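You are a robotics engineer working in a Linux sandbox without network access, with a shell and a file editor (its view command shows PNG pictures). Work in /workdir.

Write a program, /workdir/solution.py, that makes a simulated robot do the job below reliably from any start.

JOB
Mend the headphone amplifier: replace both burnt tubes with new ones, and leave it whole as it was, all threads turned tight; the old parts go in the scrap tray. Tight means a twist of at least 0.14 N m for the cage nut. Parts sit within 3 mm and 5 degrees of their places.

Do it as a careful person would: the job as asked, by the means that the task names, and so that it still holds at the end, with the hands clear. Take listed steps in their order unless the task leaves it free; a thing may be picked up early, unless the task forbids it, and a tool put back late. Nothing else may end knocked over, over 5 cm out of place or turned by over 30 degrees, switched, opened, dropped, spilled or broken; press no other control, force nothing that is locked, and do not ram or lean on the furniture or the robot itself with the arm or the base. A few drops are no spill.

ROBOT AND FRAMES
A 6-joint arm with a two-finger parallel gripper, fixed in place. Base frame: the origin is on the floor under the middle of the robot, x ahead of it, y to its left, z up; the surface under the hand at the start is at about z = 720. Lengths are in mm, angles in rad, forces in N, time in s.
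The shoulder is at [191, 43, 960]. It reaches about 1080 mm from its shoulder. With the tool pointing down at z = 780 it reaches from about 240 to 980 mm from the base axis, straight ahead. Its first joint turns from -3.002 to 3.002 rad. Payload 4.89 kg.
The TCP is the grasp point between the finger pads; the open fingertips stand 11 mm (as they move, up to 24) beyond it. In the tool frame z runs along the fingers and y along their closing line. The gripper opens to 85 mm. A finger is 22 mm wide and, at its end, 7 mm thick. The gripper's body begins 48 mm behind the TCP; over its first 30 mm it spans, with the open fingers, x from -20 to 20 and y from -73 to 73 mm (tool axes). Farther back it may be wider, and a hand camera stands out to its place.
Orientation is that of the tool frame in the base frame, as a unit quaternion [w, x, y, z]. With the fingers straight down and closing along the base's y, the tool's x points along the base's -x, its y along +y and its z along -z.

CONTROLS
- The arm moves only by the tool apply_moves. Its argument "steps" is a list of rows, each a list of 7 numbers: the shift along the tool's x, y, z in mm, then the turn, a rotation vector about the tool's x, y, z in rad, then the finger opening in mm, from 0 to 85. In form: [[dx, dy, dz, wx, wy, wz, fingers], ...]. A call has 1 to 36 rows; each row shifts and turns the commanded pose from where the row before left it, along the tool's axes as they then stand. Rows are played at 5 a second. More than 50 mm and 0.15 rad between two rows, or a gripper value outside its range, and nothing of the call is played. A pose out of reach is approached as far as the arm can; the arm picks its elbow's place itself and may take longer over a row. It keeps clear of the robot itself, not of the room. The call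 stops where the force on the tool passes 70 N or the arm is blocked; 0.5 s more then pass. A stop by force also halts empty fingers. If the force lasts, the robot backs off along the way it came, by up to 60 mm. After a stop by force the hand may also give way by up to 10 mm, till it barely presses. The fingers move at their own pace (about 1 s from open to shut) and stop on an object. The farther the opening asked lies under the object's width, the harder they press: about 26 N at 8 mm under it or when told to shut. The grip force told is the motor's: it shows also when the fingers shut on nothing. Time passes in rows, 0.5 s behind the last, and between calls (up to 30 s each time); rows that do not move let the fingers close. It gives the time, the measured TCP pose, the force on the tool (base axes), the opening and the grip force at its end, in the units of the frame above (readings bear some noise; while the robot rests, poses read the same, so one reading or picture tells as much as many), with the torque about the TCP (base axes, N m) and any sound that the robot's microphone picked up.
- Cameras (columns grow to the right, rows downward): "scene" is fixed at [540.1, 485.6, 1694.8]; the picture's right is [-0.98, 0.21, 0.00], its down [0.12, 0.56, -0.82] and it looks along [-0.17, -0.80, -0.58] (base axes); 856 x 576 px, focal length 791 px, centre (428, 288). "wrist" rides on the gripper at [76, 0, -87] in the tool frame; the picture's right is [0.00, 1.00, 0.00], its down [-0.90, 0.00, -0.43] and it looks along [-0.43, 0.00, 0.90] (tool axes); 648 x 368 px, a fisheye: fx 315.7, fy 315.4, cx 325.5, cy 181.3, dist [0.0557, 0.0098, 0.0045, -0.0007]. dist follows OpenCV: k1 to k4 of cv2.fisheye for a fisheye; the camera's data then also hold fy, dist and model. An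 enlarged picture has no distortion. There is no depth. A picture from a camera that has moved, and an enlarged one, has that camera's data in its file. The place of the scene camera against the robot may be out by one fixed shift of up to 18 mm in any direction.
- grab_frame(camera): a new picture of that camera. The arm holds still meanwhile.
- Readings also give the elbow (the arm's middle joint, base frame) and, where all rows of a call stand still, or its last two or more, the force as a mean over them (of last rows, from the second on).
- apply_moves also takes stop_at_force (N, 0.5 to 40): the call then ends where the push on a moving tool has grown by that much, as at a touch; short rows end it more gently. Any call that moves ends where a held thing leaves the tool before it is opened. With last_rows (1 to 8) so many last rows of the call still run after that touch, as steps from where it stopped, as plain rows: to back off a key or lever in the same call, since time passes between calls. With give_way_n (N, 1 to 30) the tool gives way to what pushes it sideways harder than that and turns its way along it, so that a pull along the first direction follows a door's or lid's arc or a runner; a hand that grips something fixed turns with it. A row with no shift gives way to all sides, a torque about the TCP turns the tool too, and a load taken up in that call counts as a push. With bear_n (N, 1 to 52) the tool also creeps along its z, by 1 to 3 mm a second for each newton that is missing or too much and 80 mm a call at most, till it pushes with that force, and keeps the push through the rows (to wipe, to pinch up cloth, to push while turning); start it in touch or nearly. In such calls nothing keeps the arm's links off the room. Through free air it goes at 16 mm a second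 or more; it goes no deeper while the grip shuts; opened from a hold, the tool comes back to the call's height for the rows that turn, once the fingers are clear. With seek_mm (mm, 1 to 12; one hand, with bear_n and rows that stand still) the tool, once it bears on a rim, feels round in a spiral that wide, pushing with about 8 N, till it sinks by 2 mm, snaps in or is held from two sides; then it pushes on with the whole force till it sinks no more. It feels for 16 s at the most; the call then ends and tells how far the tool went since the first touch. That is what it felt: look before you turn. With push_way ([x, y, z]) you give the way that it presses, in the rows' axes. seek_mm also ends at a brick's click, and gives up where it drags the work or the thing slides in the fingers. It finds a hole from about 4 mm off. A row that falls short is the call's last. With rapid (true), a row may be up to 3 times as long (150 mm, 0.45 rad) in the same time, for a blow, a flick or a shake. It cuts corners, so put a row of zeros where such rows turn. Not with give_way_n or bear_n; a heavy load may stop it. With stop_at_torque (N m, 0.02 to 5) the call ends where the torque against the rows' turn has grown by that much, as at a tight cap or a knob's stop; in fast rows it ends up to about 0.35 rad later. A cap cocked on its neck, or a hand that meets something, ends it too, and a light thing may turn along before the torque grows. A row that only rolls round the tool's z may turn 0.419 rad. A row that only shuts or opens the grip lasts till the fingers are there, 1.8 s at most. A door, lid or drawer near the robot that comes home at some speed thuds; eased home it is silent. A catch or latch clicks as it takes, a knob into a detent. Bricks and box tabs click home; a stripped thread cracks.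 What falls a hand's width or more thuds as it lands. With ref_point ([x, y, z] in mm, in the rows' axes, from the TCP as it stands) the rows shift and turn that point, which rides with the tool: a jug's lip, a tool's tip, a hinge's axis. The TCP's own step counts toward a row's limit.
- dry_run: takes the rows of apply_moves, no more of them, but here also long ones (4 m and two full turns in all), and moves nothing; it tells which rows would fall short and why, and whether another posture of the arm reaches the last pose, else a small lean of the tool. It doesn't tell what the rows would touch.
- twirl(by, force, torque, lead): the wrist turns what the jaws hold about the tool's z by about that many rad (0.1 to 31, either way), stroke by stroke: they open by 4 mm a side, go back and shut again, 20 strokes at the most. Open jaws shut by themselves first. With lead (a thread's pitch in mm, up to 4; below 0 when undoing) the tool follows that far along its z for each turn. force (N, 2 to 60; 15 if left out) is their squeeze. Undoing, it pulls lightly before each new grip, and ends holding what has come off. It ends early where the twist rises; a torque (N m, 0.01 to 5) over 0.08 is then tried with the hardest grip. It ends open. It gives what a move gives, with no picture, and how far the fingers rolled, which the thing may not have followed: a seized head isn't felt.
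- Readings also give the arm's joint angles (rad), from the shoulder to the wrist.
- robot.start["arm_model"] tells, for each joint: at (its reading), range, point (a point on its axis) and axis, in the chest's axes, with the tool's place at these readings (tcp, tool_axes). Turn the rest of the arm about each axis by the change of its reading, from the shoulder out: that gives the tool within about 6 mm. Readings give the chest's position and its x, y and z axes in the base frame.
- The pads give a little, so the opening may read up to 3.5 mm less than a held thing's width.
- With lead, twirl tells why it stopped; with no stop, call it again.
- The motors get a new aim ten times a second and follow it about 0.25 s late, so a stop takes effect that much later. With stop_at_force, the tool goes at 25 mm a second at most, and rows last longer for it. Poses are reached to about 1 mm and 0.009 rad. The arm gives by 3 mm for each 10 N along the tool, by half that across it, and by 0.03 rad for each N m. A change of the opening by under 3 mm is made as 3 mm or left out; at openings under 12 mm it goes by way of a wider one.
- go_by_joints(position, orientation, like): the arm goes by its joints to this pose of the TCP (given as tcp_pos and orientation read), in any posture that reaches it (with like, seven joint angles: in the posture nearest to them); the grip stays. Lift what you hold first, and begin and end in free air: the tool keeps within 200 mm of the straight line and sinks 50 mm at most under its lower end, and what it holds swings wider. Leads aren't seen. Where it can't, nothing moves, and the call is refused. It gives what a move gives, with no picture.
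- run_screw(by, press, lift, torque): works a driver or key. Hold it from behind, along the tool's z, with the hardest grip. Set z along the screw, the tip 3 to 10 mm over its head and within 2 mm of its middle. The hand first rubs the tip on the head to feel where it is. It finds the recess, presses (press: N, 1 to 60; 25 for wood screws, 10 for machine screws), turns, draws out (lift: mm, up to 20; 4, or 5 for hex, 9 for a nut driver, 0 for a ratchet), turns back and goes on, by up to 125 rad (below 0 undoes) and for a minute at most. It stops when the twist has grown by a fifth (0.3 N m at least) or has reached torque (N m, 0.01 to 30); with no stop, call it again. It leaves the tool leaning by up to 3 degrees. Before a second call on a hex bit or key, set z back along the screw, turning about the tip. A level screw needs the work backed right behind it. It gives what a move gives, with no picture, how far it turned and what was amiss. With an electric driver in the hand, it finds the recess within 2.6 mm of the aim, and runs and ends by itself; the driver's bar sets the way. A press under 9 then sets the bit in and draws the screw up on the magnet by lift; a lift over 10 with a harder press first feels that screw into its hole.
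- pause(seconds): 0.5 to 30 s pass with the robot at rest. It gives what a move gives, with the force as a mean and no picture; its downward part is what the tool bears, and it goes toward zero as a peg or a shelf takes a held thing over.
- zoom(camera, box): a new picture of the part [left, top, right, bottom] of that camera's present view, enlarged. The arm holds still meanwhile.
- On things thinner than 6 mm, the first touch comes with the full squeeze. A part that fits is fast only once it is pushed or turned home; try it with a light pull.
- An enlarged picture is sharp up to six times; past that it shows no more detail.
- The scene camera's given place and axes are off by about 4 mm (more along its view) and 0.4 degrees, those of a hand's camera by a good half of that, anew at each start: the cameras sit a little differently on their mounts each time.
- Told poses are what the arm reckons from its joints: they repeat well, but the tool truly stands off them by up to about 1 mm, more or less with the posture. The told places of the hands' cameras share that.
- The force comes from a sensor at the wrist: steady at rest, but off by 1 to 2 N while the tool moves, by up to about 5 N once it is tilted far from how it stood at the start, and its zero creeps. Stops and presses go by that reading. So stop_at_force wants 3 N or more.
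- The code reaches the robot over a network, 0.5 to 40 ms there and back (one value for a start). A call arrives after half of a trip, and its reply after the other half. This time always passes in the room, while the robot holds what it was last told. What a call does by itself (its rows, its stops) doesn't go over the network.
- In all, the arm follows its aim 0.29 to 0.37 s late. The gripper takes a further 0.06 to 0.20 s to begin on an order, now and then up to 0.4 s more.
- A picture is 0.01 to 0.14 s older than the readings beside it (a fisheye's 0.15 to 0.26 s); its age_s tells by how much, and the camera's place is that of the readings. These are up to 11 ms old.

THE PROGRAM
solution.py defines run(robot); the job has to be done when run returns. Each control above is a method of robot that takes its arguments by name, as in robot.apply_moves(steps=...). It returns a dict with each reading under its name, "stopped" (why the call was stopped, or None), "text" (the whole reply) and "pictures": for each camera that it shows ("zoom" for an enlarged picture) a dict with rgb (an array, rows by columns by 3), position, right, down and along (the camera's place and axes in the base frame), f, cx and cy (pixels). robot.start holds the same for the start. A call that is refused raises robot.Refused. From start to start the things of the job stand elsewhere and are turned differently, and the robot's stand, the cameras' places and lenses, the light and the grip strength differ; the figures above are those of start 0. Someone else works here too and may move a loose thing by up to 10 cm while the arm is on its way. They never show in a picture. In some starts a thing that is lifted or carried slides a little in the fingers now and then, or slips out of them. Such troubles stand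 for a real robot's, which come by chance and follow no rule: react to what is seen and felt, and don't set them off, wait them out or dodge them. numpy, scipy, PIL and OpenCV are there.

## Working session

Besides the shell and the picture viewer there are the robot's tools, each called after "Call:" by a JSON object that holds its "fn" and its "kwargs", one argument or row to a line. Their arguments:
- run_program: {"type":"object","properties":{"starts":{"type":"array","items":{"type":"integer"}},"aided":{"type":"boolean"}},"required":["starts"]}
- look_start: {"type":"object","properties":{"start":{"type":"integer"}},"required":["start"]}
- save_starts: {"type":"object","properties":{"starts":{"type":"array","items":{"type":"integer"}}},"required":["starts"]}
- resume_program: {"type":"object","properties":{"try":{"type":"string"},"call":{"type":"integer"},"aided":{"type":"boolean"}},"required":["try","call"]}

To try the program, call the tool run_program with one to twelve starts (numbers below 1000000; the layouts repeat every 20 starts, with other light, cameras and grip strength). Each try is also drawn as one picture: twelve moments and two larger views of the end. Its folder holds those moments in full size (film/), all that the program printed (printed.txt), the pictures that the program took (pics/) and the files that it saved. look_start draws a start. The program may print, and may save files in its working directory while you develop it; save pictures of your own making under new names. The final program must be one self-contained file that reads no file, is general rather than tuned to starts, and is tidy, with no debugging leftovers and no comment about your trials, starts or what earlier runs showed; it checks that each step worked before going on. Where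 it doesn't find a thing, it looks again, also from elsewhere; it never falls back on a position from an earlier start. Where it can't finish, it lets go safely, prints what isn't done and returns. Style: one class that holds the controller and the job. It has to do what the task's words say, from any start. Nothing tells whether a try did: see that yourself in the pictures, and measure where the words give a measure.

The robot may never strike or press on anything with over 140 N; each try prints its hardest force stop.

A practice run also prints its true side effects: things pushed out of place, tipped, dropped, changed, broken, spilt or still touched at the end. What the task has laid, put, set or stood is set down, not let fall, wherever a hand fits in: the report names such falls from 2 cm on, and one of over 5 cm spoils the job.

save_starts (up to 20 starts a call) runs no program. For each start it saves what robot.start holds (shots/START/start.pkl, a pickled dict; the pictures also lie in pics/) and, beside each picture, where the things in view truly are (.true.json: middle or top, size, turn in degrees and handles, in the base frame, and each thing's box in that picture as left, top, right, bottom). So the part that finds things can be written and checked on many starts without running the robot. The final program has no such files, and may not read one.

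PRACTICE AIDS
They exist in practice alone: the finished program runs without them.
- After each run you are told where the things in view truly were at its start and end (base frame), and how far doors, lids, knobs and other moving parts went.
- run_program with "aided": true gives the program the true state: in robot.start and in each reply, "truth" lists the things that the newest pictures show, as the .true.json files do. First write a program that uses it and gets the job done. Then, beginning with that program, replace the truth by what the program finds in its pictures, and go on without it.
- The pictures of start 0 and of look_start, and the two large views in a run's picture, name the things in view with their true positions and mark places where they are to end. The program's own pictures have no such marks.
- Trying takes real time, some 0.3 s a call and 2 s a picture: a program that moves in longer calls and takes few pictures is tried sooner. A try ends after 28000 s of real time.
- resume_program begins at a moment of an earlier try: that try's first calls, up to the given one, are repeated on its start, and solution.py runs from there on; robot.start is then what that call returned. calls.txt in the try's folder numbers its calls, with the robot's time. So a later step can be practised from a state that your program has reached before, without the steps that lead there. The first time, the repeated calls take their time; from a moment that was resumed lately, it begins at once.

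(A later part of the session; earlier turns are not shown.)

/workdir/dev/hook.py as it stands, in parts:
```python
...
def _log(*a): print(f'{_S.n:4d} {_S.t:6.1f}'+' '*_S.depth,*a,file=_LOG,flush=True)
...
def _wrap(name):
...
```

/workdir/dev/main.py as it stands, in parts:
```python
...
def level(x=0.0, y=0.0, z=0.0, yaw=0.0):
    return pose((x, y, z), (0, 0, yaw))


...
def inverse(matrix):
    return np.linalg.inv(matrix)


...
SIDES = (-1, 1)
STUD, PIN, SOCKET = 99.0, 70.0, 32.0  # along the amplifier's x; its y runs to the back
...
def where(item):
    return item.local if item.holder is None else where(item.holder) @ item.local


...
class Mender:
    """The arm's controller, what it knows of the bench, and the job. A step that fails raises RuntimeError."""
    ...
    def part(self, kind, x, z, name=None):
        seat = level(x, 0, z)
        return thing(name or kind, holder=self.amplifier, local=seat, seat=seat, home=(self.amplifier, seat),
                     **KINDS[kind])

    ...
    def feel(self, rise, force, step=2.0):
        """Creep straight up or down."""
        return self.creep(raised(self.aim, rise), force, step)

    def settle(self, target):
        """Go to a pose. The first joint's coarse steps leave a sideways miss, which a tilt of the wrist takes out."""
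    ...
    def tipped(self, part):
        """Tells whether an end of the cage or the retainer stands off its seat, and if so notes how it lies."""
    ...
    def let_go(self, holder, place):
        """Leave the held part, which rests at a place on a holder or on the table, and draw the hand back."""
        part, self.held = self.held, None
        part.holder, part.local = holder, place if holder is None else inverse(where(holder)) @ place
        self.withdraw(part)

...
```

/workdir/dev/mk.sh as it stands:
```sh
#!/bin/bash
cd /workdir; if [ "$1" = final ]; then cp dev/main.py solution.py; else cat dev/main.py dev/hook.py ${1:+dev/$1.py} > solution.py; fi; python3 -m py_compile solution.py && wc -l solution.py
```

```bash
cd /workdir && cat > dev/miss.py <<'E'

_M=SimpleNamespace(done=set())
_wrap('tipped')
_tp=Mender.tipped
def _tp2(self,part):
    r=_tp(self,part); _log('TIPPED',part.name,'held' if self.held else 'free',r); return r
Mender.tipped=_tp2
_lo=Mender.lower_onto
def _lo2(self,part,seat):
    if part.turns<3 and part.name not in _M.done:
        _M.done.add(part.name); rng=np.random.default_rng(int(abs(self.robot.start['tcp_pos'][0])*10)+len(part.name))
        x=STUD if part is self.cage else PIN; c=self.amplifier.local@level(rng.choice(SIDES)*x)
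        blind=rng.random()<(.35 if part is self.cage else .2)
        _log('FORCED MISS',part.name,'blind' if blind else '')
        self.settle(c@level(yaw=rng.choice(SIDES)*3.6/(2*x))@inverse(c)@self.aim)
        if blind:
            h=lambda: where(part)[2,3]-(self.amplifier.local@seat)[2,3]
            self.feel(-h()-4,4); self.feel(-h()-4,8); self.let_go(self.amplifier,self.amplifier.local@part.seat)
            if self.tipped(part): raise RuntimeError(f"the {part.name} does not lie flat")
            return True
    return _lo(self,part,seat)
Mender.lower_onto=_lo2
E
dev/mk.sh miss
```

```text
1704 solution.py
```

Call:
{"fn": "run_program", "kwargs": {
  "starts": [412,413,414,415,416,417,418,419,420,421],
  "aided": true
}}

```text
start 412: the program ran to its end; ended at 895 s after 482 calls; force stops 0; side effects: none; picture: runs/037_start412/film.png
truly, at the start (base frame, mm): headphone amplifier middle [455.0, 381.0, 802.0], turned -47.0 degrees; tube retainer middle [430.0, 358.0, 848.0], turned -47.0 degrees; tube cage middle [430.0, 358.0, 833.0], turned -47.0 degrees; new tube middle [646.0, 422.0, 770.0], turned -40.0 degrees; new tube middle [688.0, 472.0, 770.0], turned -40.0 degrees; cage nut middle [362.0, 430.0, 885.0], turned -47.0 degrees; cage nut middle [498.0, 286.0, 885.0], turned -47.0 degrees; burnt tube middle [408.0, 381.0, 807.0], turned -47.0 degrees; burnt tube middle [452.0, 335.0, 807.0], turned -47.0 degrees; scrap tray top [292.0, 855.0, 724.0], turned -31.0 degrees
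truly, at the end (base frame, mm): headphone amplifier middle [455.0, 381.0, 802.0], turned -47.0 degrees; tube retainer middle [430.0, 358.0, 848.0], turned -47.0 degrees; tube cage middle [431.0, 357.0, 833.0], turned -47.0 degrees; new tube middle [408.0, 381.0, 807.0], turned 44.0 degrees; new tube middle [452.0, 335.0, 807.0], turned -62.0 degrees; cage nut middle [362.0, 430.0, 885.0], turned -42.0 degrees; cage nut middle [498.0, 286.0, 885.0], turned -103.0 degrees; burnt tube middle [274.0, 826.0, 764.0], turned 0.0 degrees; burnt tube middle [326.0, 877.0, 764.0], turned -91.0 degrees; scrap tray top [292.0, 855.0, 724.0], turned -31.0 degrees; folded tour t-shirt middle [723.0, 240.0, 772.0], turned -45.0 degrees; folded tour t-shirt middle [719.0, 238.0, 751.0], turned -44.0 degrees; folded tour t-shirt middle [723.0, 235.0, 730.0], turned -46.0 degrees; tube stand middle [667.0, 447.0, 730.0], turned -40.0 degrees
Done. The cage nuts took 0.20 and 0.25 N m.

start 413: the program ran to its end; ended at 973 s after 528 calls; force stops 0; side effects: none; picture: runs/037_start413/film.png
truly, at the start (base frame, mm): headphone amplifier middle [459.0, -408.0, 802.0], turned -167.0 degrees; tube retainer middle [452.0, -375.0, 848.0], turned -167.0 degrees; tube cage middle [452.0, -375.0, 833.0], turned -167.0 degrees; new tube middle [344.0, -720.0, 770.0], turned -128.0 degrees; new tube middle [396.0, -761.0, 770.0], turned -128.0 degrees; retainer cap middle [383.0, -390.0, 860.0], turned -167.0 degrees; cage nut middle [548.0, -353.0, 885.0], turned -167.0 degrees; cage nut middle [355.0, -396.0, 885.0], turned -167.0 degrees; burnt tube middle [483.0, -368.0, 807.0], turned -167.0 degrees; burnt tube middle [421.0, -382.0, 807.0], turned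 -167.0 degrees; scrap tray top [773.0, -326.0, 724.0], turned -134.0 degrees
truly, at the end (base frame, mm): headphone amplifier middle [459.0, -408.0, 802.0], turned -167.0 degrees; tube retainer middle [451.0, -375.0, 848.0], turned -167.0 degrees; tube cage middle [452.0, -375.0, 833.0], turned -168.0 degrees; new tube middle [421.0, -382.0, 807.0], turned 162.0 degrees; new tube middle [483.0, -368.0, 807.0], turned -93.0 degrees; retainer cap middle [383.0, -390.0, 860.0], turned -153.0 degrees; cage nut middle [548.0, -353.0, 885.0], turned -71.0 degrees; cage nut middle [355.0, -396.0, 885.0], turned 163.0 degrees; burnt tube middle [748.0, -305.0, 764.0], turned -133.0 degrees; burnt tube middle [798.0, -350.0, 764.0], turned 167.0 degrees; scrap tray top [773.0, -326.0, 724.0], turned -134.0 degrees
Trying again: the retainer does not lie flat.
Done. The cage nuts took 0.26 and 0.35 N m.

start 414: the program ran to its end; ended at 862 s after 480 calls; force stops 0; side effects: none; picture: runs/037_start414/film.png
truly, at the start (base frame, mm): headphone amplifier middle [509.0, 474.0, 802.0], turned -74.0 degrees; tube cage middle [477.0, 464.0, 833.0], turned -74.0 degrees; new tube middle [691.0, 310.0, 770.0], turned -47.0 degrees; new tube middle [740.0, 355.0, 770.0], turned -47.0 degrees; cage nut middle [449.0, 559.0, 885.0], turned -74.0 degrees; cage nut middle [504.0, 369.0, 885.0], turned -74.0 degrees; burnt tube middle [468.0, 495.0, 807.0], turned -74.0 degrees; burnt tube middle [486.0, 433.0, 807.0], turned -74.0 degrees; scrap tray top [299.0, 734.0, 724.0], turned -73.0 degrees
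truly, at the end (base frame, mm): headphone amplifier middle [509.0, 473.0, 802.0], turned -74.0 degrees; tube cage middle [478.0, 464.0, 833.0], turned -74.0 degrees; cage nut middle [449.0, 559.0, 885.0], turned 16.0 degrees; cage nut middle [504.0, 369.0, 885.0], turned -146.0 degrees; burnt tube middle [267.0, 722.0, 764.0], turned -43.0 degrees; burnt tube middle [331.0, 743.0, 764.0], turned -13.0 degrees; scrap tray top [299.0, 734.0, 724.0], turned -73.0 degrees; tube stand middle [716.0, 332.0, 730.0], turned -47.0 degrees; amplifier leaflet middle [691.0, 654.0, 853.0], turned -45.0 degrees; folded tour t-shirt middle [758.0, 134.0, 772.0], turned -45.0 degrees
Done. The cage nuts took 0.27 and 0.25 N m.

start 415: the program ran to its end; ended at 867 s after 480 calls; force stops 0; side effects: none; picture: runs/037_start415/film.png
truly, at the start (base frame, mm): headphone amplifier middle [452.0, 557.0, 802.0], turned -22.0 degrees; tube retainer middle [439.0, 526.0, 848.0], turned -22.0 degrees; tube cage middle [439.0, 526.0, 833.0], turned -22.0 degrees; new tube middle [654.0, 427.0, 770.0], turned -54.0 degrees; new tube middle [707.0, 466.0, 770.0], turned -54.0 degrees; cage nut middle [347.0, 563.0, 885.0], turned -22.0 degrees; cage nut middle [530.0, 488.0, 885.0], turned -22.0 degrees; burnt tube middle [409.0, 538.0, 807.0], turned -22.0 degrees; burnt tube middle [468.0, 514.0, 807.0], turned -22.0 degrees; scrap tray top [302.0, 865.0, 724.0], turned -56.0 degrees
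truly, at the end (base frame, mm): headphone amplifier middle [451.0, 557.0, 802.0], turned -22.0 degrees; tube retainer middle [439.0, 525.0, 848.0], turned -22.0 degrees; tube cage middle [439.0, 525.0, 833.0], turned -22.0 degrees; new tube middle [409.0, 538.0, 807.0], turned -68.0 degrees; new tube middle [468.0, 513.0, 807.0], turned -128.0 degrees; cage nut middle [347.0, 563.0, 885.0], turned 27.0 degrees; cage nut middle [530.0, 488.0, 885.0], turned 175.0 degrees; burnt tube middle [275.0, 841.0, 764.0], turned -56.0 degrees; burnt tube middle [331.0, 882.0, 764.0], turned 36.0 degrees; scrap tray top [302.0, 865.0, 724.0], turned -56.0 degrees; tube stand middle [680.0, 447.0, 730.0], turned -54.0 degrees; amplifier leaflet middle [629.0, 763.0, 853.0], turned -46.0 degrees; folded tour t-shirt middle [723.0, 240.0, 772.0], turned -45.0 degrees; folded tour t-shirt middle [719.0, 239.0, 751.0], turned -44.0 degrees
Done. The cage nuts took 0.21 and 0.26 N m.

start 416: the program ran to its end; ended at 891 s after 506 calls; force stops 0; side effects: none; picture: runs/037_start416/film.png
truly, at the start (base frame, mm): headphone amplifier middle [776.0, -4.0, 802.0], turned -127.0 degrees; tube retainer middle [749.0, 16.0, 848.0], turned -127.0 degrees; tube cage middle [749.0, 16.0, 833.0], turned -127.0 degrees; new tube middle [823.0, -265.0, 770.0], turned -87.0 degrees; new tube middle [889.0, -261.0, 770.0], turned -87.0 degrees; retainer cap middle [707.0, -39.0, 860.0], turned -127.0 degrees; cage nut middle [809.0, 95.0, 885.0], turned -127.0 degrees; cage nut middle [689.0, -62.0, 885.0], turned -127.0 degrees; burnt tube middle [769.0, 42.0, 807.0], turned -127.0 degrees; burnt tube middle [730.0, -9.0, 807.0], turned -127.0 degrees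; scrap tray top [875.0, 325.0, 724.0], turned -116.0 degrees; folded tour t-shirt middle [731.0, -441.0, 772.0], turned -90.0 degrees; folded tour t-shirt middle [727.0, -439.0, 751.0], turned -89.0 degrees; folded tour t-shirt middle [727.0, -445.0, 730.0], turned -91.0 degrees
truly, at the end (base frame, mm): headphone amplifier middle [776.0, -4.0, 802.0], turned -127.0 degrees; tube retainer middle [749.0, 17.0, 848.0], turned -127.0 degrees; tube cage middle [750.0, 17.0, 833.0], turned -127.0 degrees; new tube middle [768.0, 42.0, 807.0], turned -37.0 degrees; new tube middle [730.0, -9.0, 807.0], turned -52.0 degrees; retainer cap middle [706.0, -39.0, 860.0], turned -111.0 degrees; cage nut middle [809.0, 95.0, 885.0], turned -165.0 degrees; cage nut middle [689.0, -62.0, 885.0], turned 174.0 degrees; burnt tube middle [843.0, 340.0, 764.0], turned -116.0 degrees; burnt tube middle [898.0, 292.0, 764.0], turned -86.0 degrees; scrap tray top [875.0, 325.0, 724.0], turned -116.0 degrees; tube stand middle [856.0, -263.0, 730.0], turned -86.0 degrees; amplifier leaflet middle [1064.0, -4.0, 853.0], turned -92.0 degrees
Done. The cage nuts took 0.31 and 0.26 N m.

start 417: the program ran to its end; ended at 866 s after 471 calls; force stops 0; side effects: none; picture: runs/037_start417/film.png
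truly, at the start (base frame, mm): headphone amplifier middle [393.0, 542.0, 802.0], turned -36.0 degrees; tube cage middle [373.0, 514.0, 833.0], turned -36.0 degrees; new tube middle [751.0, 385.0, 770.0], turned -35.0 degrees; new tube middle [789.0, 439.0, 770.0], turned -35.0 degrees; cage nut middle [293.0, 573.0, 885.0], turned -36.0 degrees; cage nut middle [452.0, 455.0, 885.0], turned -36.0 degrees; burnt tube middle [347.0, 533.0, 807.0], turned -36.0 degrees; burnt tube middle [399.0, 495.0, 807.0], turned -36.0 degrees; scrap tray top [460.0, 851.0, 724.0], turned -43.0 degrees
truly, at the end (base frame, mm): headphone amplifier middle [393.0, 541.0, 802.0], turned -36.0 degrees; tube cage middle [373.0, 515.0, 833.0], turned -37.0 degrees; new tube middle [399.0, 495.0, 807.0], turned -96.0 degrees; cage nut middle [293.0, 573.0, 885.0], turned -19.0 degrees; cage nut middle [453.0, 455.0, 885.0], turned -168.0 degrees; burnt tube middle [437.0, 825.0, 764.0], turned -103.0 degrees; burnt tube middle [486.0, 875.0, 764.0], turned 17.0 degrees; scrap tray top [460.0, 851.0, 724.0], turned -43.0 degrees
Done. The cage nuts took 0.23 and 0.26 N m.

start 418: the program ran to its end; ended at 918 s after 482 calls; force stops 0; side effects: none; picture: runs/037_start418/film.png
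truly, at the start (base frame, mm): headphone amplifier middle [542.0, -376.0, 802.0], turned 164.0 degrees; tube retainer middle [551.0, -343.0, 848.0], turned 164.0 degrees; tube cage middle [551.0, -343.0, 833.0], turned 164.0 degrees; new tube middle [386.0, -623.0, 770.0], turned -139.0 degrees; new tube middle [429.0, -673.0, 770.0], turned -139.0 degrees; retainer cap middle [618.0, -362.0, 860.0], turned 164.0 degrees; retainer cap middle [484.0, -324.0, 860.0], turned 164.0 degrees; cage nut middle [646.0, -370.0, 885.0], turned 164.0 degrees; cage nut middle [456.0, -316.0, 885.0], turned 164.0 degrees; burnt tube middle [582.0, -352.0, 807.0], turned 164.0 degrees; burnt tube middle [520.0, -334.0, 807.0], turned 164.0 degrees; scrap tray top [769.0, -205.0, 724.0], turned -119.0 degrees
truly, at the end (base frame, mm): headphone amplifier middle [542.0, -375.0, 802.0], turned 164.0 degrees; tube retainer middle [550.0, -343.0, 848.0], turned 165.0 degrees; tube cage middle [550.0, -342.0, 833.0], turned 165.0 degrees; new tube middle [582.0, -351.0, 807.0], turned -151.0 degrees; new tube middle [520.0, -334.0, 807.0], turned 164.0 degrees; retainer cap middle [618.0, -362.0, 860.0], turned -106.0 degrees; retainer cap middle [483.0, -324.0, 860.0], turned 164.0 degrees; cage nut middle [646.0, -369.0, 885.0], turned -75.0 degrees; cage nut middle [455.0, -316.0, 885.0], turned 90.0 degrees; burnt tube middle [799.0, -223.0, 764.0], turned -179.0 degrees; burnt tube middle [738.0, -189.0, 764.0], turned -179.0 degrees; scrap tray top [769.0, -205.0, 724.0], turned -119.0 degrees
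Done. The cage nuts took 0.27 and 0.26 N m.

start 419: the program ran to its end; ended at 917 s after 492 calls; force stops 0; side effects: none; picture: runs/037_start419/film.png
truly, at the start (base frame, mm): headphone amplifier middle [679.0, 49.0, 802.0], turned -74.0 degrees; tube retainer middle [646.0, 39.0, 848.0], turned -74.0 degrees; tube cage middle [646.0, 39.0, 833.0], turned -74.0 degrees; new tube middle [740.0, -256.0, 770.0], turned -92.0 degrees; new tube middle [806.0, -258.0, 770.0], turned -92.0 degrees; cage nut middle [620.0, 135.0, 885.0], turned -74.0 degrees; cage nut middle [673.0, -56.0, 885.0], turned -74.0 degrees; burnt tube middle [638.0, 70.0, 807.0], turned -74.0 degrees; burnt tube middle [655.0, 9.0, 807.0], turned -74.0 degrees; scrap tray top [768.0, 290.0, 724.0], turned -86.0 degrees; folded tour t-shirt middle [681.0, -441.0, 772.0], turned -90.0 degrees
truly, at the end (base frame, mm): headphone amplifier middle [679.0, 48.0, 802.0], turned -74.0 degrees; tube cage middle [647.0, 40.0, 833.0], turned -74.0 degrees; new tube middle [655.0, 9.0, 807.0], turned -74.0 degrees; new tube middle [637.0, 70.0, 807.0], turned -150.0 degrees; cage nut middle [619.0, 135.0, 885.0], turned -71.0 degrees; cage nut middle [673.0, -56.0, 885.0], turned -104.0 degrees; burnt tube middle [803.0, 295.0, 764.0], turned -56.0 degrees; burnt tube middle [731.0, 290.0, 764.0], turned -26.0 degrees; scrap tray top [768.0, 290.0, 724.0], turned -86.0 degrees; tube stand middle [773.0, -257.0, 730.0], turned -92.0 degrees; amplifier leaflet middle [994.0, -1.0, 853.0], turned -92.0 degrees
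Done. The cage nuts took 0.28 and 0.25 N m.

start 420: the program ran to its end; ended at 886 s after 476 calls; force stops 0; side effects: none; picture: runs/037_start420/film.png
truly, at the start (base frame, mm): headphone amplifier middle [279.0, -534.0, 802.0], turned -152.0 degrees; tube cage middle [263.0, -504.0, 833.0], turned -152.0 degrees; new tube middle [167.0, -887.0, 770.0], turned -133.0 degrees; new tube middle [214.0, -932.0, 770.0], turned -133.0 degrees; cage nut middle [350.0, -457.0, 885.0], turned -152.0 degrees; cage nut middle [175.0, -550.0, 885.0], turned -152.0 degrees; burnt tube middle [291.0, -489.0, 807.0], turned -152.0 degrees; burnt tube middle [234.0, -519.0, 807.0], turned -152.0 degrees; scrap tray top [647.0, -540.0, 724.0], turned -126.0 degrees; tour t-shirt middle [589.0, -288.0, 757.0], its own corners (two of the hem, then the upper outer ends) [[522.0, -341.0, 722.0], [574.0, -264.0, 722.0], [672.0, -348.0, 721.0], [495.0, -276.0, 721.0]], the middle of its top edge [699.0, -274.0, 727.0], 17% lying open
truly, at the end (base frame, mm): headphone amplifier middle [279.0, -533.0, 802.0], turned -152.0 degrees; tube cage middle [263.0, -504.0, 833.0], turned -152.0 degrees; new tube middle [234.0, -518.0, 807.0], turned 135.0 degrees; cage nut middle [350.0, -457.0, 885.0], turned 130.0 degrees; cage nut middle [175.0, -550.0, 885.0], turned 151.0 degrees; burnt tube middle [619.0, -519.0, 764.0], turned -126.0 degrees; burnt tube middle [675.0, -559.0, 764.0], turned -66.0 degrees; scrap tray top [647.0, -540.0, 724.0], turned -126.0 degrees
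Done. The cage nuts took 0.27 and 0.32 N m.

start 421: the program ran to its end; ended at 971 s after 528 calls; force stops 0; side effects: none; picture: runs/037_start421/film.png
truly, at the start (base frame, mm): headphone amplifier middle [393.0, 425.0, 802.0], turned -37.0 degrees; tube cage middle [373.0, 398.0, 833.0], turned -37.0 degrees; new tube middle [622.0, 384.0, 770.0], turned -41.0 degrees; new tube middle [665.0, 434.0, 770.0], turned -41.0 degrees; cage nut middle [294.0, 458.0, 885.0], turned -37.0 degrees; cage nut middle [452.0, 338.0, 885.0], turned -37.0 degrees; scrap tray top [294.0, 865.0, 724.0], turned -20.0 degrees; folded tour t-shirt middle [687.0, 205.0, 772.0], turned -45.0 degrees; folded tour t-shirt middle [683.0, 203.0, 751.0], turned -44.0 degrees; tube stand middle [643.0, 409.0, 730.0], turned -41.0 degrees
truly, at the end (base frame, mm): headphone amplifier middle [393.0, 425.0, 802.0], turned -37.0 degrees; tube cage middle [373.0, 398.0, 833.0], turned -37.0 degrees; new tube middle [398.0, 379.0, 807.0], turned -65.0 degrees; cage nut middle [294.0, 458.0, 885.0], turned -31.0 degrees; cage nut middle [452.0, 338.0, 885.0], turned -93.0 degrees; burnt tube middle [283.0, 831.0, 764.0], turned -86.0 degrees; burnt tube middle [288.0, 901.0, 764.0], turned 40.0 degrees; scrap tray top [294.0, 865.0, 724.0], turned -20.0 degrees; tube stand middle [643.0, 409.0, 730.0], turned -41.0 degrees; folded tour t-shirt middle [687.0, 205.0, 772.0], turned -45.0 degrees; folded tour t-shirt middle [683.0, 203.0, 751.0], turned -44.0 degrees; folded tour t-shirt middle [688.0, 199.0, 730.0], turned -46.0 degrees
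Trying again: the cage slipped out of the fingers.
Done. The cage nuts took 0.31 and 0.26 N m.
```

```bash
cd /workdir && for r in runs/037_start*; do echo "== ${r#runs/}"; awk '/FORCED MISS/{printf "  forced %s %s:", $5,$6} /fit v/{q=$6} /TIPPED/{printf " [%s %s %s %s]", $4,$5,$6,q} /< lower_onto/{printf " ->%s", $NF} /> tighten/{if(!d){print ""; d=1}}' $r/log.txt | cut -c1-420; done; echo; awk '/FORCED MISS cage/{f=1} f{print; if(++n>42) exit}' runs/037_start416/log.txt | cut -c1-165
```

```text
== 037_start412
 ->True ->True  forced retainer : [retainer held True q0.97] ->False [retainer held False q0.92] [retainer free False q0.97] ->True ->True ->True  forced cage : [cage held True q0.98] ->False [cage held False q0.98] [cage free False q0.98] ->True
 ->True ->True
== 037_start413
 ->True ->True  forced retainer blind: [retainer free True q0.82] [retainer held False q0.91] [retainer free False q0.94] ->True ->True ->True  forced cage : [cage held True q0.97] ->False [cage held False q0.96] [cage free False q0.97] ->True
 ->True ->True
== 037_start414
 ->True ->True  forced retainer : [retainer held True q0.95] ->False [retainer held False q0.96] [retainer free False q0.99] ->True ->True ->True  forced cage : [cage held True q0.73] ->False [cage held True q0.97] ->False [cage held False q0.98] [cage free False q0.96] ->True
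 ->True ->True
== 037_start415
 ->True ->True  forced retainer : [retainer held True q0.92] ->False [retainer held False q0.90] [retainer free False q0.97] ->True ->True ->True  forced cage : [cage held True q0.97] ->False [cage held False q0.95] [cage free False q0.94] ->True
 ->True ->True
== 037_start416
 ->True ->True  forced retainer : [retainer held True q0.93] ->False [retainer held False q0.94] [retainer free False q0.96] ->True ->True ->True  forced cage : [cage held True q0.96] ->False [cage held False q0.94] [cage free False q0.96] ->True
 ->True ->True
== 037_start417
 ->True ->True  forced retainer : [retainer held True q0.91] ->False [retainer held False q0.93] [retainer free False q0.96] ->True ->True ->True  forced cage : [cage held True q0.96] ->False [cage held False q0.97] [cage free False q0.96] ->True
 ->True ->True
== 037_start418
 ->True ->True  forced retainer : [retainer held False q0.49] ->False [retainer held False q0.96] [retainer free False q0.98] ->True ->True ->True  forced cage : [cage held True q0.94] ->False [cage held False q0.96] [cage free False q0.95] ->True
 ->True ->True
== 037_start419
 ->True ->True  forced retainer : [retainer held True q0.91] ->False [retainer held False q0.95] [retainer free False q0.97] ->True ->True ->True  forced cage : [cage held True q0.97] ->False [cage held False q0.96] [cage free False q0.95] ->True
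 ->True ->True
== 037_start420
 ->True ->True  forced retainer : [retainer held True q0.90] ->False [retainer held False q0.97] [retainer free False q0.96] ->True ->True ->True  forced cage : [cage held True q0.99] ->False [cage held False q0.97] [cage free False q0.92] ->True
 ->True ->True
== 037_start421
 ->True ->False ->True  forced retainer : [retainer held True q0.95] ->False [retainer held False q0.97] [retainer free False q0.98] ->True ->True ->True  forced cage : [cage held True q0.98] ->False [cage held False q0.99] [cage free False q0.97] ->True
 ->True ->True

 369  639.5  FORCED MISS cage 
 369  639.5  > settle (750.9 13.9 927.4 y51.3 t0.5)
 370  640.9   . 4  [750.8, 14.3, 927.9] F [0.1, -0.4, -1.7] Tz 0.01 g 14.0 j7 -1.077  
 371  641.7   . 1  [750.6, 13.4, 927.1] F [0.0, -0.3, -2.3] Tz 0.01 g 14.0 j7 -1.079  
 372  642.5   . 1  [750.6, 13.5, 927.2] F [0.0, -0.2, -2.2] Tz 0.01 g 14.0 j7 -1.079  
 372  642.5  < miss [-0.22 -0.42 -0.21]
 372  642.5  > lower_onto cage (0.0 -0.0 47.0 y0.0 t0.0)
 373  645.0   . 14 {'stop_at_force': 4} [751.0, 14.2, 913.1] F [0.1, -0.6, -2.7] Tz 0.01 g 14.0 j7 -1.077 in row 10: the force on the tool changed by as much as was 
 374  646.8   . 7 {'stop_at_force': 8} [750.8, 13.6, 908.8] F [0.7, -0.4, -1.7] Tz 0.02 g 14.0 j7 -1.08 in row 6: the force on the tool changed by as much as was ask
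 374  646.8   > tipped cage
 375  646.8    fit v375 n194 q0.96 (750.7 14.9 882.7 y-128.1 t3.4) d [0.2  1.91 5.72] [-0.17  3.36 -0.86] col 0.67
 375  646.8   TIPPED cage held True
 375  646.8  < lower_onto False
 376  649.1  . 5 {'stop_at_force': 20} [750.3, 13.8, 927.0] F [0.5, 0.0, -2.5] Tz -0.01 g 14.0 j7 -1.068  
 377  650.8  . 5  [750.5, 16.4, 939.1] F [-0.1, -0.7, -2.7] Tz -0.02 g 14.0 j7 -1.075  
 377  650.8  > aim_at cage
 378  650.8   > check_hold 
 378  650.8    fit v378 n195 q0.94 (749.6 16.9 908.3 y-127.2 t0.2) d [-0.34 -0.09 -0.33] [ 0.06  0.03 -0.07] col 0.68
 378  650.8   < check_hold True
 378  650.8     hold (-7.2 0.7 136.2 y180.0 t3.1)
 378  650.8     T tube retainer [749.0, 17.0, 848.0] -127.0 0 [844.0, 852.0] est (749.7 17.2 802.7 y-127.2 t0.2)
 378  650.8     T tube cage [750.0, 17.0, 869.0] -127.0 0 [802.0, 936.0] est (749.7 17.2 802.7 y-127.2 t0.2)
 378  650.8   fit v378 n157 q0.81 (749.3 16.7 720.0 y-127.3 t0.0) d [-0.39 -0.28 -0.  ] [-0.   -0.    0.01] col 0.97
 378  650.8  > settle (750.2 16.3 927.4 y52.7 t3.1)
 379  653.0   . 4  [750.7, 16.2, 927.6] F [0.1, -0.6, -2.5] Tz 0.0 g 14.0 j7 -1.075  
 379  653.0  < miss [ 0.52 -0.06  0.18]
 379  653.0  > lower_onto cage (0.0 -0.0 47.0 y0.0 t0.0)
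 380  656.5   . 15 {'stop_at_force': 4} [750.3, 16.5, 903.4] F [-0.3, -0.6, -2.3] Tz 0.01 g 14.0 j7 -1.075 in row 15: the force on the tool changed by as much as was
 380  656.5   > tipped cage
 381  656.5    fit v381 n194 q0.94 (749.3 16.6 877.1 y-127.2 t0.2) d [0.06 0.06 0.1 ] [0.02 0.15 0.08] col 0.65
 381  656.5   TIPPED cage held False
 381  656.5   > withdraw cage
 382  658.4    . 1  [750.4, 16.6, 903.5] F [0.3, -0.4, 0.3] Tz 0.0 g 28.4 j7 -1.075  
 383  660.0    . 5  [752.0, 19.0, 956.8] F [0.4, -0.6, 0.6] Tz -0.02 g 28.4 j7 -1.072  
 383  660.0     T tube retainer [749.0, 17.0, 848.0] -127.0 0 [844.0, 852.0]
 383  660.0     T tube cage [751.0, 16.0, 833.0] -127.0 2 [766.0, 901.0]
 383  660.0   > tipped cage
 384  660.0    fit v384 n282 q0.96 (749.6 16.5 877.2 y-127.2 t2.3) d [-0.01  0.35  0.24] [2.31 0.18 0.09] col 0.82
 384  660.0   TIPPED cage free False
 384  660.0  < lower_onto True
 384  660.0 > inspect cage
 385  660.0  fit v385 n283 q0.84 (749.8 16.4 767.0 y-127.1 t0.0) d [-0.04  0.6   0.  ] [0.   0.   0.13] col 0.82
 385  660.0 > pick cage nut
```

```bash
cd /workdir && dev/mk.sh final && cp dev/main.py dev/main_038.py && cmp solution.py dev/main_038.py && awk 'length>120' solution.py | wc -l; grep -c -i -E "truth|_log|pickle" solution.py
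```

```text
1589 solution.py
0
0
```

Call:
{"fn": "run_program", "kwargs": {
  "starts": [424,425,426,427,428,429,430,431,432,433,434,435]
}}

```text
start 424: the program ran to its end; ended at 902 s after 489 calls; force stops 0; side effects: none; picture: runs/038_start424/film.png
truly, at the start (base frame, mm): headphone amplifier middle [334.0, 454.0, 802.0], turned -49.0 degrees; tube cage middle [309.0, 431.0, 833.0], turned -49.0 degrees; new tube middle [732.0, 290.0, 770.0], turned -29.0 degrees; new tube middle [764.0, 348.0, 770.0], turned -29.0 degrees; cage nut middle [243.0, 506.0, 885.0], turned -49.0 degrees; cage nut middle [374.0, 357.0, 885.0], turned -49.0 degrees; burnt tube middle [287.0, 455.0, 807.0], turned -49.0 degrees; burnt tube middle [330.0, 407.0, 807.0], turned -49.0 degrees; scrap tray top [346.0, 737.0, 724.0], turned -25.0 degrees
truly, at the end (base frame, mm): headphone amplifier middle [334.0, 454.0, 802.0], turned -49.0 degrees; tube cage middle [308.0, 431.0, 833.0], turned -48.0 degrees; new tube middle [329.0, 407.0, 807.0], turned -109.0 degrees; cage nut middle [243.0, 506.0, 885.0], turned -148.0 degrees; cage nut middle [374.0, 357.0, 885.0], turned 178.0 degrees; burnt tube middle [361.0, 770.0, 764.0], turned -25.0 degrees; burnt tube middle [331.0, 704.0, 764.0], turned -86.0 degrees; scrap tray top [346.0, 737.0, 724.0], turned -25.0 degrees
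Done. The cage nuts took 0.30 and 0.25 N m.

start 425: the program ran to its end; ended at 983 s after 512 calls; force stops 0; side effects: none; picture: runs/038_start425/film.png
truly, at the start (base frame, mm): headphone amplifier middle [500.0, -543.0, 802.0], turned -100.0 degrees; tube retainer middle [467.0, -537.0, 848.0], turned -100.0 degrees; tube cage middle [467.0, -537.0, 833.0], turned -100.0 degrees; new tube middle [341.0, -781.0, 770.0], turned -131.0 degrees; new tube middle [390.0, -824.0, 770.0], turned -131.0 degrees; cage nut middle [485.0, -440.0, 885.0], turned -100.0 degrees; cage nut middle [449.0, -635.0, 885.0], turned -100.0 degrees; burnt tube middle [473.0, -506.0, 807.0], turned -100.0 degrees; burnt tube middle [461.0, -569.0, 807.0], turned -100.0 degrees; scrap tray top [779.0, -380.0, 724.0], turned -137.0 degrees
truly, at the end (base frame, mm): headphone amplifier middle [500.0, -543.0, 802.0], turned -100.0 degrees; tube cage middle [468.0, -537.0, 833.0], turned -100.0 degrees; new tube middle [473.0, -506.0, 807.0], turned -146.0 degrees; cage nut middle [485.0, -440.0, 885.0], turned 126.0 degrees; cage nut middle [449.0, -634.0, 885.0], turned 114.0 degrees; burnt tube middle [804.0, -408.0, 764.0], turned -77.0 degrees; burnt tube middle [757.0, -355.0, 764.0], turned -77.0 degrees; scrap tray top [779.0, -380.0, 724.0], turned -137.0 degrees; tube stand middle [365.0, -803.0, 730.0], turned -131.0 degrees; amplifier leaflet middle [701.0, -772.0, 853.0], turned -137.0 degrees
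Trying again: the cage slipped out of the fingers.
Done. The cage nuts took 0.34 and 0.27 N m.

start 426: the program ran to its end; ended at 883 s after 488 calls; force stops 0; side effects: none; picture: runs/038_start426/film.png
truly, at the start (base frame, mm): headphone amplifier middle [613.0, 39.0, 802.0], turned -125.0 degrees; tube retainer middle [585.0, 59.0, 848.0], turned -125.0 degrees; tube cage middle [585.0, 59.0, 833.0], turned -125.0 degrees; new tube middle [761.0, -257.0, 770.0], turned -96.0 degrees; new tube middle [826.0, -264.0, 770.0], turned -96.0 degrees; cage nut middle [641.0, 140.0, 885.0], turned -125.0 degrees; cage nut middle [528.0, -23.0, 885.0], turned -125.0 degrees; burnt tube middle [603.0, 85.0, 807.0], turned -125.0 degrees; burnt tube middle [566.0, 32.0, 807.0], turned -125.0 degrees; scrap tray top [825.0, 329.0, 724.0], turned -66.0 degrees
truly, at the end (base frame, mm): headphone amplifier middle [613.0, 40.0, 802.0], turned -125.0 degrees; tube retainer middle [585.0, 59.0, 848.0], turned -125.0 degrees; tube cage middle [585.0, 59.0, 833.0], turned -125.0 degrees; new tube middle [603.0, 85.0, 807.0], turned -49.0 degrees; new tube middle [566.0, 33.0, 807.0], turned -65.0 degrees; cage nut middle [641.0, 140.0, 885.0], turned -167.0 degrees; cage nut middle [528.0, -22.0, 885.0], turned 90.0 degrees; burnt tube middle [857.0, 343.0, 764.0], turned -95.0 degrees; burnt tube middle [792.0, 314.0, 764.0], turned -126.0 degrees; scrap tray top [825.0, 329.0, 724.0], turned -66.0 degrees
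Done. The cage nuts took 0.27 and 0.25 N m.

start 427: the program ran to its end; ended at 932 s after 484 calls; force stops 0; side effects: none; picture: runs/038_start427/film.png
truly, at the start (base frame, mm): headphone amplifier middle [578.0, 222.0, 802.0], turned -91.0 degrees; tube retainer middle [544.0, 223.0, 848.0], turned -91.0 degrees; tube cage middle [544.0, 223.0, 833.0], turned -91.0 degrees; new tube middle [765.0, 115.0, 770.0], turned -48.0 degrees; new tube middle [814.0, 159.0, 770.0], turned -48.0 degrees; cage nut middle [545.0, 322.0, 885.0], turned -91.0 degrees; cage nut middle [542.0, 124.0, 885.0], turned -91.0 degrees; burnt tube middle [544.0, 255.0, 807.0], turned -91.0 degrees; burnt tube middle [543.0, 191.0, 807.0], turned -91.0 degrees; scrap tray top [376.0, 572.0, 724.0], turned -67.0 degrees
truly, at the end (base frame, mm): headphone amplifier middle [577.0, 222.0, 802.0], turned -91.0 degrees; tube retainer middle [543.0, 222.0, 848.0], turned -91.0 degrees; tube cage middle [543.0, 222.0, 833.0], turned -91.0 degrees; new tube middle [543.0, 254.0, 807.0], turned -15.0 degrees; new tube middle [543.0, 190.0, 807.0], turned 164.0 degrees; cage nut middle [544.0, 321.0, 885.0], turned 110.0 degrees; cage nut middle [542.0, 123.0, 885.0], turned -163.0 degrees; burnt tube middle [408.0, 584.0, 764.0], turned -67.0 degrees; burnt tube middle [343.0, 555.0, 764.0], turned -7.0 degrees; scrap tray top [376.0, 572.0, 724.0], turned -67.0 degrees; tube stand middle [790.0, 137.0, 730.0], turned -48.0 degrees; amplifier leaflet middle [736.0, 444.0, 853.0], turned -44.0 degrees; folded tour t-shirt middle [829.0, -78.0, 772.0], turned -45.0 degrees
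Trying again: the cap is not where it should be.
Done. The cage nuts took 0.23 and 0.26 N m.

start 428: the program ran to its end; ended at 840 s after 468 calls; force stops 0; side effects: none; picture: runs/038_start428/film.png
truly, at the start (base frame, mm): headphone amplifier middle [646.0, -102.0, 802.0], turned -87.0 degrees; tube cage middle [612.0, -103.0, 833.0], turned -87.0 degrees; new tube middle [791.0, -301.0, 770.0], turned -86.0 degrees; new tube middle [857.0, -297.0, 770.0], turned -86.0 degrees; cage nut middle [607.0, -4.0, 885.0], turned -87.0 degrees; cage nut middle [617.0, -202.0, 885.0], turned -87.0 degrees; burnt tube middle [611.0, -71.0, 807.0], turned -87.0 degrees; burnt tube middle [614.0, -135.0, 807.0], turned -87.0 degrees; scrap tray top [887.0, 286.0, 724.0], turned -111.0 degrees
truly, at the end (base frame, mm): headphone amplifier middle [646.0, -101.0, 802.0], turned -87.0 degrees; tube retainer middle [612.0, -103.0, 848.0], turned -87.0 degrees; tube cage middle [613.0, -103.0, 833.0], turned -87.0 degrees; new tube middle [611.0, -71.0, 807.0], turned -26.0 degrees; new tube middle [614.0, -135.0, 807.0], turned -27.0 degrees; cage nut middle [607.0, -4.0, 885.0], turned -83.0 degrees; cage nut middle [617.0, -202.0, 885.0], turned 111.0 degrees; burnt tube middle [855.0, 298.0, 764.0], turned -51.0 degrees; burnt tube middle [914.0, 255.0, 764.0], turned -21.0 degrees; scrap tray top [887.0, 286.0, 724.0], turned -111.0 degrees; tube stand middle [824.0, -300.0, 730.0], turned -86.0 degrees; folded tour t-shirt middle [731.0, -491.0, 772.0], turned -90.0 degrees; folded tour t-shirt middle [727.0, -489.0, 751.0], turned -89.0 degrees
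Done. The cage nuts took 0.24 and 0.23 N m.

start 429: the program ran to its end; ended at 861 s after 414 calls; force stops 0; side effects: none; picture: runs/038_start429/film.png
truly, at the start (base frame, mm): headphone amplifier middle [655.0, 285.0, 802.0], turned -27.0 degrees; tube retainer middle [640.0, 255.0, 848.0], turned -27.0 degrees; tube cage middle [640.0, 255.0, 833.0], turned -27.0 degrees; new tube middle [697.0, 38.0, 770.0], turned -92.0 degrees; new tube middle [763.0, 35.0, 770.0], turned -92.0 degrees; cage nut middle [552.0, 300.0, 885.0], turned -27.0 degrees; cage nut middle [728.0, 210.0, 885.0], turned -27.0 degrees; burnt tube middle [612.0, 269.0, 807.0], turned -27.0 degrees; burnt tube middle [669.0, 240.0, 807.0], turned -27.0 degrees; scrap tray top [788.0, 604.0, 724.0], turned -112.0 degrees; folded tour t-shirt middle [631.0, -141.0, 772.0], turned -90.0 degrees; folded tour t-shirt middle [627.0, -139.0, 751.0], turned -89.0 degrees; folded tour t-shirt middle [627.0, -145.0, 730.0], turned -91.0 degrees
truly, at the end (base frame, mm): headphone amplifier middle [655.0, 285.0, 802.0], turned -27.0 degrees; tube retainer middle [769.0, -143.0, 724.0], turned -94.0 degrees; tube cage middle [630.0, 511.0, 786.0], turned -30.0 degrees; new tube middle [611.0, 269.0, 807.0], turned -72.0 degrees; new tube middle [668.0, 240.0, 807.0], turned -87.0 degrees; retainer cap middle [590.0, 61.0, 727.0], turned -150.0 degrees; retainer cap middle [472.0, 359.0, 727.0], turned -16.0 degrees; cage nut middle [579.0, 130.0, 727.0], turned -129.0 degrees; cage nut middle [489.0, 419.0, 727.0], turned -98.0 degrees; burnt tube middle [756.0, 619.0, 764.0], turned -142.0 degrees; burnt tube middle [812.0, 574.0, 764.0], turned -24.0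 degrees; scrap tray top [788.0, 604.0, 724.0], turned -112.0 degrees; folded tour t-shirt middle [624.0, -142.0, 772.0], turned -88.0 degrees; folded tour t-shirt middle [623.0, -140.0, 751.0], turned -89.0 degrees; tube stand middle [730.0, 37.0, 730.0], turned -92.0 degrees; folded tour t-shirt middle [625.0, -146.0, 730.0], turned -91.0 degrees
Trying again: the retainer slipped out of the fingers.
Trying again: the retainer slipped out of the fingers.
Trying again: the jaws did not get hold of the retainer.
Trying again: the jaws did not get hold of the retainer.
Trying again: the jaws did not get hold of the retainer.
Trying again: the jaws did not get hold of the retainer.
Trying again: the jaws did not get hold of the retainer.
Stopped: the jaws did not get hold of the retainer. Not done: refit the retainer, refit a cap, refit a cap, refit the cage, tighten a cage nut, tighten a cage nut.

start 430: the program ran to its end; ended at 924 s after 485 calls; force stops 0; side effects: none; picture: runs/038_start430/film.png
truly, at the start (base frame, mm): headphone amplifier middle [508.0, 599.0, 802.0], turned -41.0 degrees; tube retainer middle [486.0, 573.0, 848.0], turned -41.0 degrees; tube cage middle [486.0, 573.0, 833.0], turned -41.0 degrees; new tube middle [712.0, 411.0, 770.0], turned -35.0 degrees; new tube middle [750.0, 465.0, 770.0], turned -35.0 degrees; cage nut middle [411.0, 638.0, 885.0], turned -41.0 degrees; cage nut middle [561.0, 508.0, 885.0], turned -41.0 degrees; burnt tube middle [461.0, 594.0, 807.0], turned -41.0 degrees; burnt tube middle [510.0, 552.0, 807.0], turned -41.0 degrees; scrap tray top [338.0, 896.0, 724.0], turned -54.0 degrees
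truly, at the end (base frame, mm): headphone amplifier middle [508.0, 599.0, 802.0], turned -41.0 degrees; tube retainer middle [485.0, 573.0, 848.0], turned -41.0 degrees; tube cage middle [487.0, 573.0, 833.0], turned -41.0 degrees; new tube middle [462.0, 594.0, 807.0], turned 64.0 degrees; new tube middle [510.0, 552.0, 807.0], turned -56.0 degrees; cage nut middle [411.0, 637.0, 885.0], turned 23.0 degrees; cage nut middle [561.0, 508.0, 885.0], turned -169.0 degrees; burnt tube middle [311.0, 874.0, 764.0], turned -24.0 degrees; burnt tube middle [379.0, 900.0, 764.0], turned 36.0 degrees; scrap tray top [338.0, 896.0, 724.0], turned -54.0 degrees; tube stand middle [731.0, 438.0, 730.0], turned -35.0 degrees; amplifier leaflet middle [704.0, 778.0, 853.0], turned -42.0 degrees
Trying again: the cap is not where it should be.
Done. The cage nuts took 0.24 and 0.27 N m.

start 431: the program ran to its end; ended at 873 s after 462 calls; force stops 0; side effects: none; picture: runs/038_start431/film.png
truly, at the start (base frame, mm): headphone amplifier middle [831.0, -93.0, 802.0], turned -126.0 degrees; tube cage middle [803.0, -73.0, 833.0], turned -126.0 degrees; new tube middle [849.0, -299.0, 770.0], turned -86.0 degrees; new tube middle [915.0, -294.0, 770.0], turned -86.0 degrees; cage nut middle [861.0, 7.0, 885.0], turned -126.0 degrees; cage nut middle [745.0, -153.0, 885.0], turned -126.0 degrees; burnt tube middle [822.0, -47.0, 807.0], turned -126.0 degrees; burnt tube middle [784.0, -99.0, 807.0], turned -126.0 degrees; scrap tray top [919.0, 240.0, 724.0], turned -83.0 degrees
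truly, at the end (base frame, mm): headphone amplifier middle [831.0, -93.0, 802.0], turned -126.0 degrees; tube cage middle [803.0, -74.0, 833.0], turned -126.0 degrees; cage nut middle [861.0, 7.0, 885.0], turned -176.0 degrees; cage nut middle [745.0, -153.0, 885.0], turned 90.0 degrees; burnt tube middle [883.0, 234.0, 764.0], turned -113.0 degrees; burnt tube middle [952.0, 245.0, 764.0], turned 7.0 degrees; scrap tray top [919.0, 240.0, 724.0], turned -83.0 degrees; tube stand middle [882.0, -296.0, 730.0], turned -86.0 degrees; amplifier leaflet middle [1107.0, -93.0, 853.0], turned -88.0 degrees; folded tour t-shirt middle [781.0, -491.0, 772.0], turned -90.0 degrees
Done. The cage nuts took 0.20 and 0.28 N m.

start 432: the program ran to its end; ended at 841 s after 455 calls; force stops 0; side effects: none; picture: runs/038_start432/film.png
truly, at the start (base frame, mm): headphone amplifier middle [455.0, 381.0, 802.0], turned -47.0 degrees; tube retainer middle [430.0, 358.0, 848.0], turned -47.0 degrees; tube cage middle [430.0, 358.0, 833.0], turned -47.0 degrees; new tube middle [645.0, 422.0, 770.0], turned -40.0 degrees; new tube middle [688.0, 472.0, 770.0], turned -40.0 degrees; cage nut middle [362.0, 430.0, 885.0], turned -47.0 degrees; cage nut middle [498.0, 286.0, 885.0], turned -47.0 degrees; burnt tube middle [408.0, 381.0, 807.0], turned -47.0 degrees; burnt tube middle [452.0, 335.0, 807.0], turned -47.0 degrees; scrap tray top [292.0, 856.0, 724.0], turned -31.0 degrees
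truly, at the end (base frame, mm): headphone amplifier middle [455.0, 381.0, 802.0], turned -47.0 degrees; tube retainer middle [431.0, 359.0, 848.0], turned -47.0 degrees; tube cage middle [430.0, 359.0, 833.0], turned -47.0 degrees; new tube middle [408.0, 381.0, 807.0], turned -92.0 degrees; new tube middle [452.0, 335.0, 807.0], turned -61.0 degrees; cage nut middle [362.0, 430.0, 885.0], turned -39.0 degrees; cage nut middle [498.0, 286.0, 885.0], turned -103.0 degrees; burnt tube middle [278.0, 824.0, 764.0], turned -31.0 degrees; burnt tube middle [327.0, 877.0, 764.0], turned 29.0 degrees; scrap tray top [292.0, 856.0, 724.0], turned -31.0 degrees; folded tour t-shirt middle [723.0, 240.0, 772.0], turned -45.0 degrees; folded tour t-shirt middle [719.0, 239.0, 751.0], turned -44.0 degrees; folded tour t-shirt middle [723.0, 235.0, 730.0], turned -46.0 degrees; tube stand middle [667.0, 447.0, 730.0], turned -40.0 degrees
Done. The cage nuts took 0.29 and 0.21 N m.

start 433: the program ran to its end; ended at 848 s after 452 calls; force stops 0; side effects: none; picture: runs/038_start433/film.png
truly, at the start (base frame, mm): headphone amplifier middle [459.0, -408.0, 802.0], turned -168.0 degrees; tube cage middle [452.0, -375.0, 833.0], turned -168.0 degrees; new tube middle [344.0, -721.0, 770.0], turned -128.0 degrees; new tube middle [396.0, -761.0, 770.0], turned -128.0 degrees; cage nut middle [548.0, -353.0, 885.0], turned -168.0 degrees; cage nut middle [355.0, -396.0, 885.0], turned -168.0 degrees; burnt tube middle [483.0, -368.0, 807.0], turned -168.0 degrees; burnt tube middle [420.0, -382.0, 807.0], turned -168.0 degrees; scrap tray top [773.0, -327.0, 724.0], turned -134.0 degrees
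truly, at the end (base frame, mm): headphone amplifier middle [459.0, -408.0, 802.0], turned -168.0 degrees; tube cage middle [451.0, -375.0, 833.0], turned -168.0 degrees; new tube middle [420.0, -382.0, 807.0], turned 178.0 degrees; new tube middle [483.0, -368.0, 807.0], turned -93.0 degrees; cage nut middle [548.0, -354.0, 885.0], turned 159.0 degrees; cage nut middle [355.0, -396.0, 885.0], turned 126.0 degrees; burnt tube middle [746.0, -304.0, 764.0], turned -134.0 degrees; burnt tube middle [798.0, -350.0, 764.0], turned 167.0 degrees; scrap tray top [773.0, -327.0, 724.0], turned -134.0 degrees
Done. The cage nuts took 0.24 and 0.28 N m.

start 434: the program ran to its end; ended at 854 s after 477 calls; force stops 0; side effects: none; picture: runs/038_start434/film.png
truly, at the start (base frame, mm): headphone amplifier middle [509.0, 474.0, 802.0], turned -74.0 degrees; tube cage middle [477.0, 464.0, 833.0], turned -74.0 degrees; new tube middle [691.0, 310.0, 770.0], turned -47.0 degrees; new tube middle [740.0, 355.0, 770.0], turned -47.0 degrees; cage nut middle [449.0, 559.0, 885.0], turned -74.0 degrees; cage nut middle [504.0, 369.0, 885.0], turned -74.0 degrees; burnt tube middle [468.0, 495.0, 807.0], turned -74.0 degrees; burnt tube middle [486.0, 433.0, 807.0], turned -74.0 degrees; scrap tray top [299.0, 734.0, 724.0], turned -73.0 degrees; scrap tray middle [299.0, 734.0, 734.0], turned -73.0 degrees
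truly, at the end (base frame, mm): headphone amplifier middle [509.0, 474.0, 802.0], turned -74.0 degrees; tube cage middle [477.0, 465.0, 833.0], turned -74.0 degrees; new tube middle [485.0, 434.0, 807.0], turned 16.0 degrees; cage nut middle [449.0, 560.0, 885.0], turned -9.0 degrees; cage nut middle [504.0, 369.0, 885.0], turned -101.0 degrees; burnt tube middle [267.0, 722.0, 764.0], turned -43.0 degrees; burnt tube middle [349.0, 746.0, 764.0], turned -43.0 degrees; scrap tray top [299.0, 734.0, 724.0], turned -73.0 degrees; tube stand middle [715.0, 333.0, 730.0], turned -47.0 degrees; amplifier leaflet middle [691.0, 654.0, 853.0], turned -45.0 degrees; folded tour t-shirt middle [758.0, 134.0, 772.0], turned -45.0 degrees
Done. The cage nuts took 0.21 and 0.24 N m.

start 435: the program ran to its end; ended at 859 s after 449 calls; force stops 0; side effects: none; picture: runs/038_start435/film.png
truly, at the start (base frame, mm): headphone amplifier middle [452.0, 557.0, 802.0], turned -22.0 degrees; tube retainer middle [439.0, 526.0, 848.0], turned -22.0 degrees; tube cage middle [439.0, 526.0, 833.0], turned -22.0 degrees; new tube middle [654.0, 427.0, 770.0], turned -54.0 degrees; new tube middle [707.0, 466.0, 770.0], turned -54.0 degrees; cage nut middle [347.0, 563.0, 885.0], turned -22.0 degrees; cage nut middle [530.0, 488.0, 885.0], turned -22.0 degrees; burnt tube middle [409.0, 538.0, 807.0], turned -22.0 degrees; burnt tube middle [468.0, 514.0, 807.0], turned -22.0 degrees; scrap tray top [302.0, 865.0, 724.0], turned -56.0 degrees
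truly, at the end (base frame, mm): headphone amplifier middle [452.0, 557.0, 802.0], turned -22.0 degrees; tube retainer middle [439.0, 526.0, 848.0], turned -22.0 degrees; tube cage middle [440.0, 526.0, 833.0], turned -22.0 degrees; new tube middle [409.0, 538.0, 807.0], turned -67.0 degrees; new tube middle [468.0, 514.0, 807.0], turned -127.0 degrees; cage nut middle [347.0, 563.0, 885.0], turned 16.0 degrees; cage nut middle [530.0, 488.0, 885.0], turned 132.0 degrees; burnt tube middle [274.0, 844.0, 764.0], turned 33.0 degrees; burnt tube middle [330.0, 883.0, 764.0], turned 33.0 degrees; scrap tray top [302.0, 865.0, 724.0], turned -56.0 degrees; tube stand middle [680.0, 446.0, 730.0], turned -54.0 degrees; amplifier leaflet middle [629.0, 762.0, 853.0], turned -46.0 degrees; folded tour t-shirt middle [723.0, 240.0, 772.0], turned -45.0 degrees; folded tour t-shirt middle [719.0, 238.0, 751.0], turned -44.0 degrees
Done. The cage nuts took 0.25 and 0.28 N m.
```

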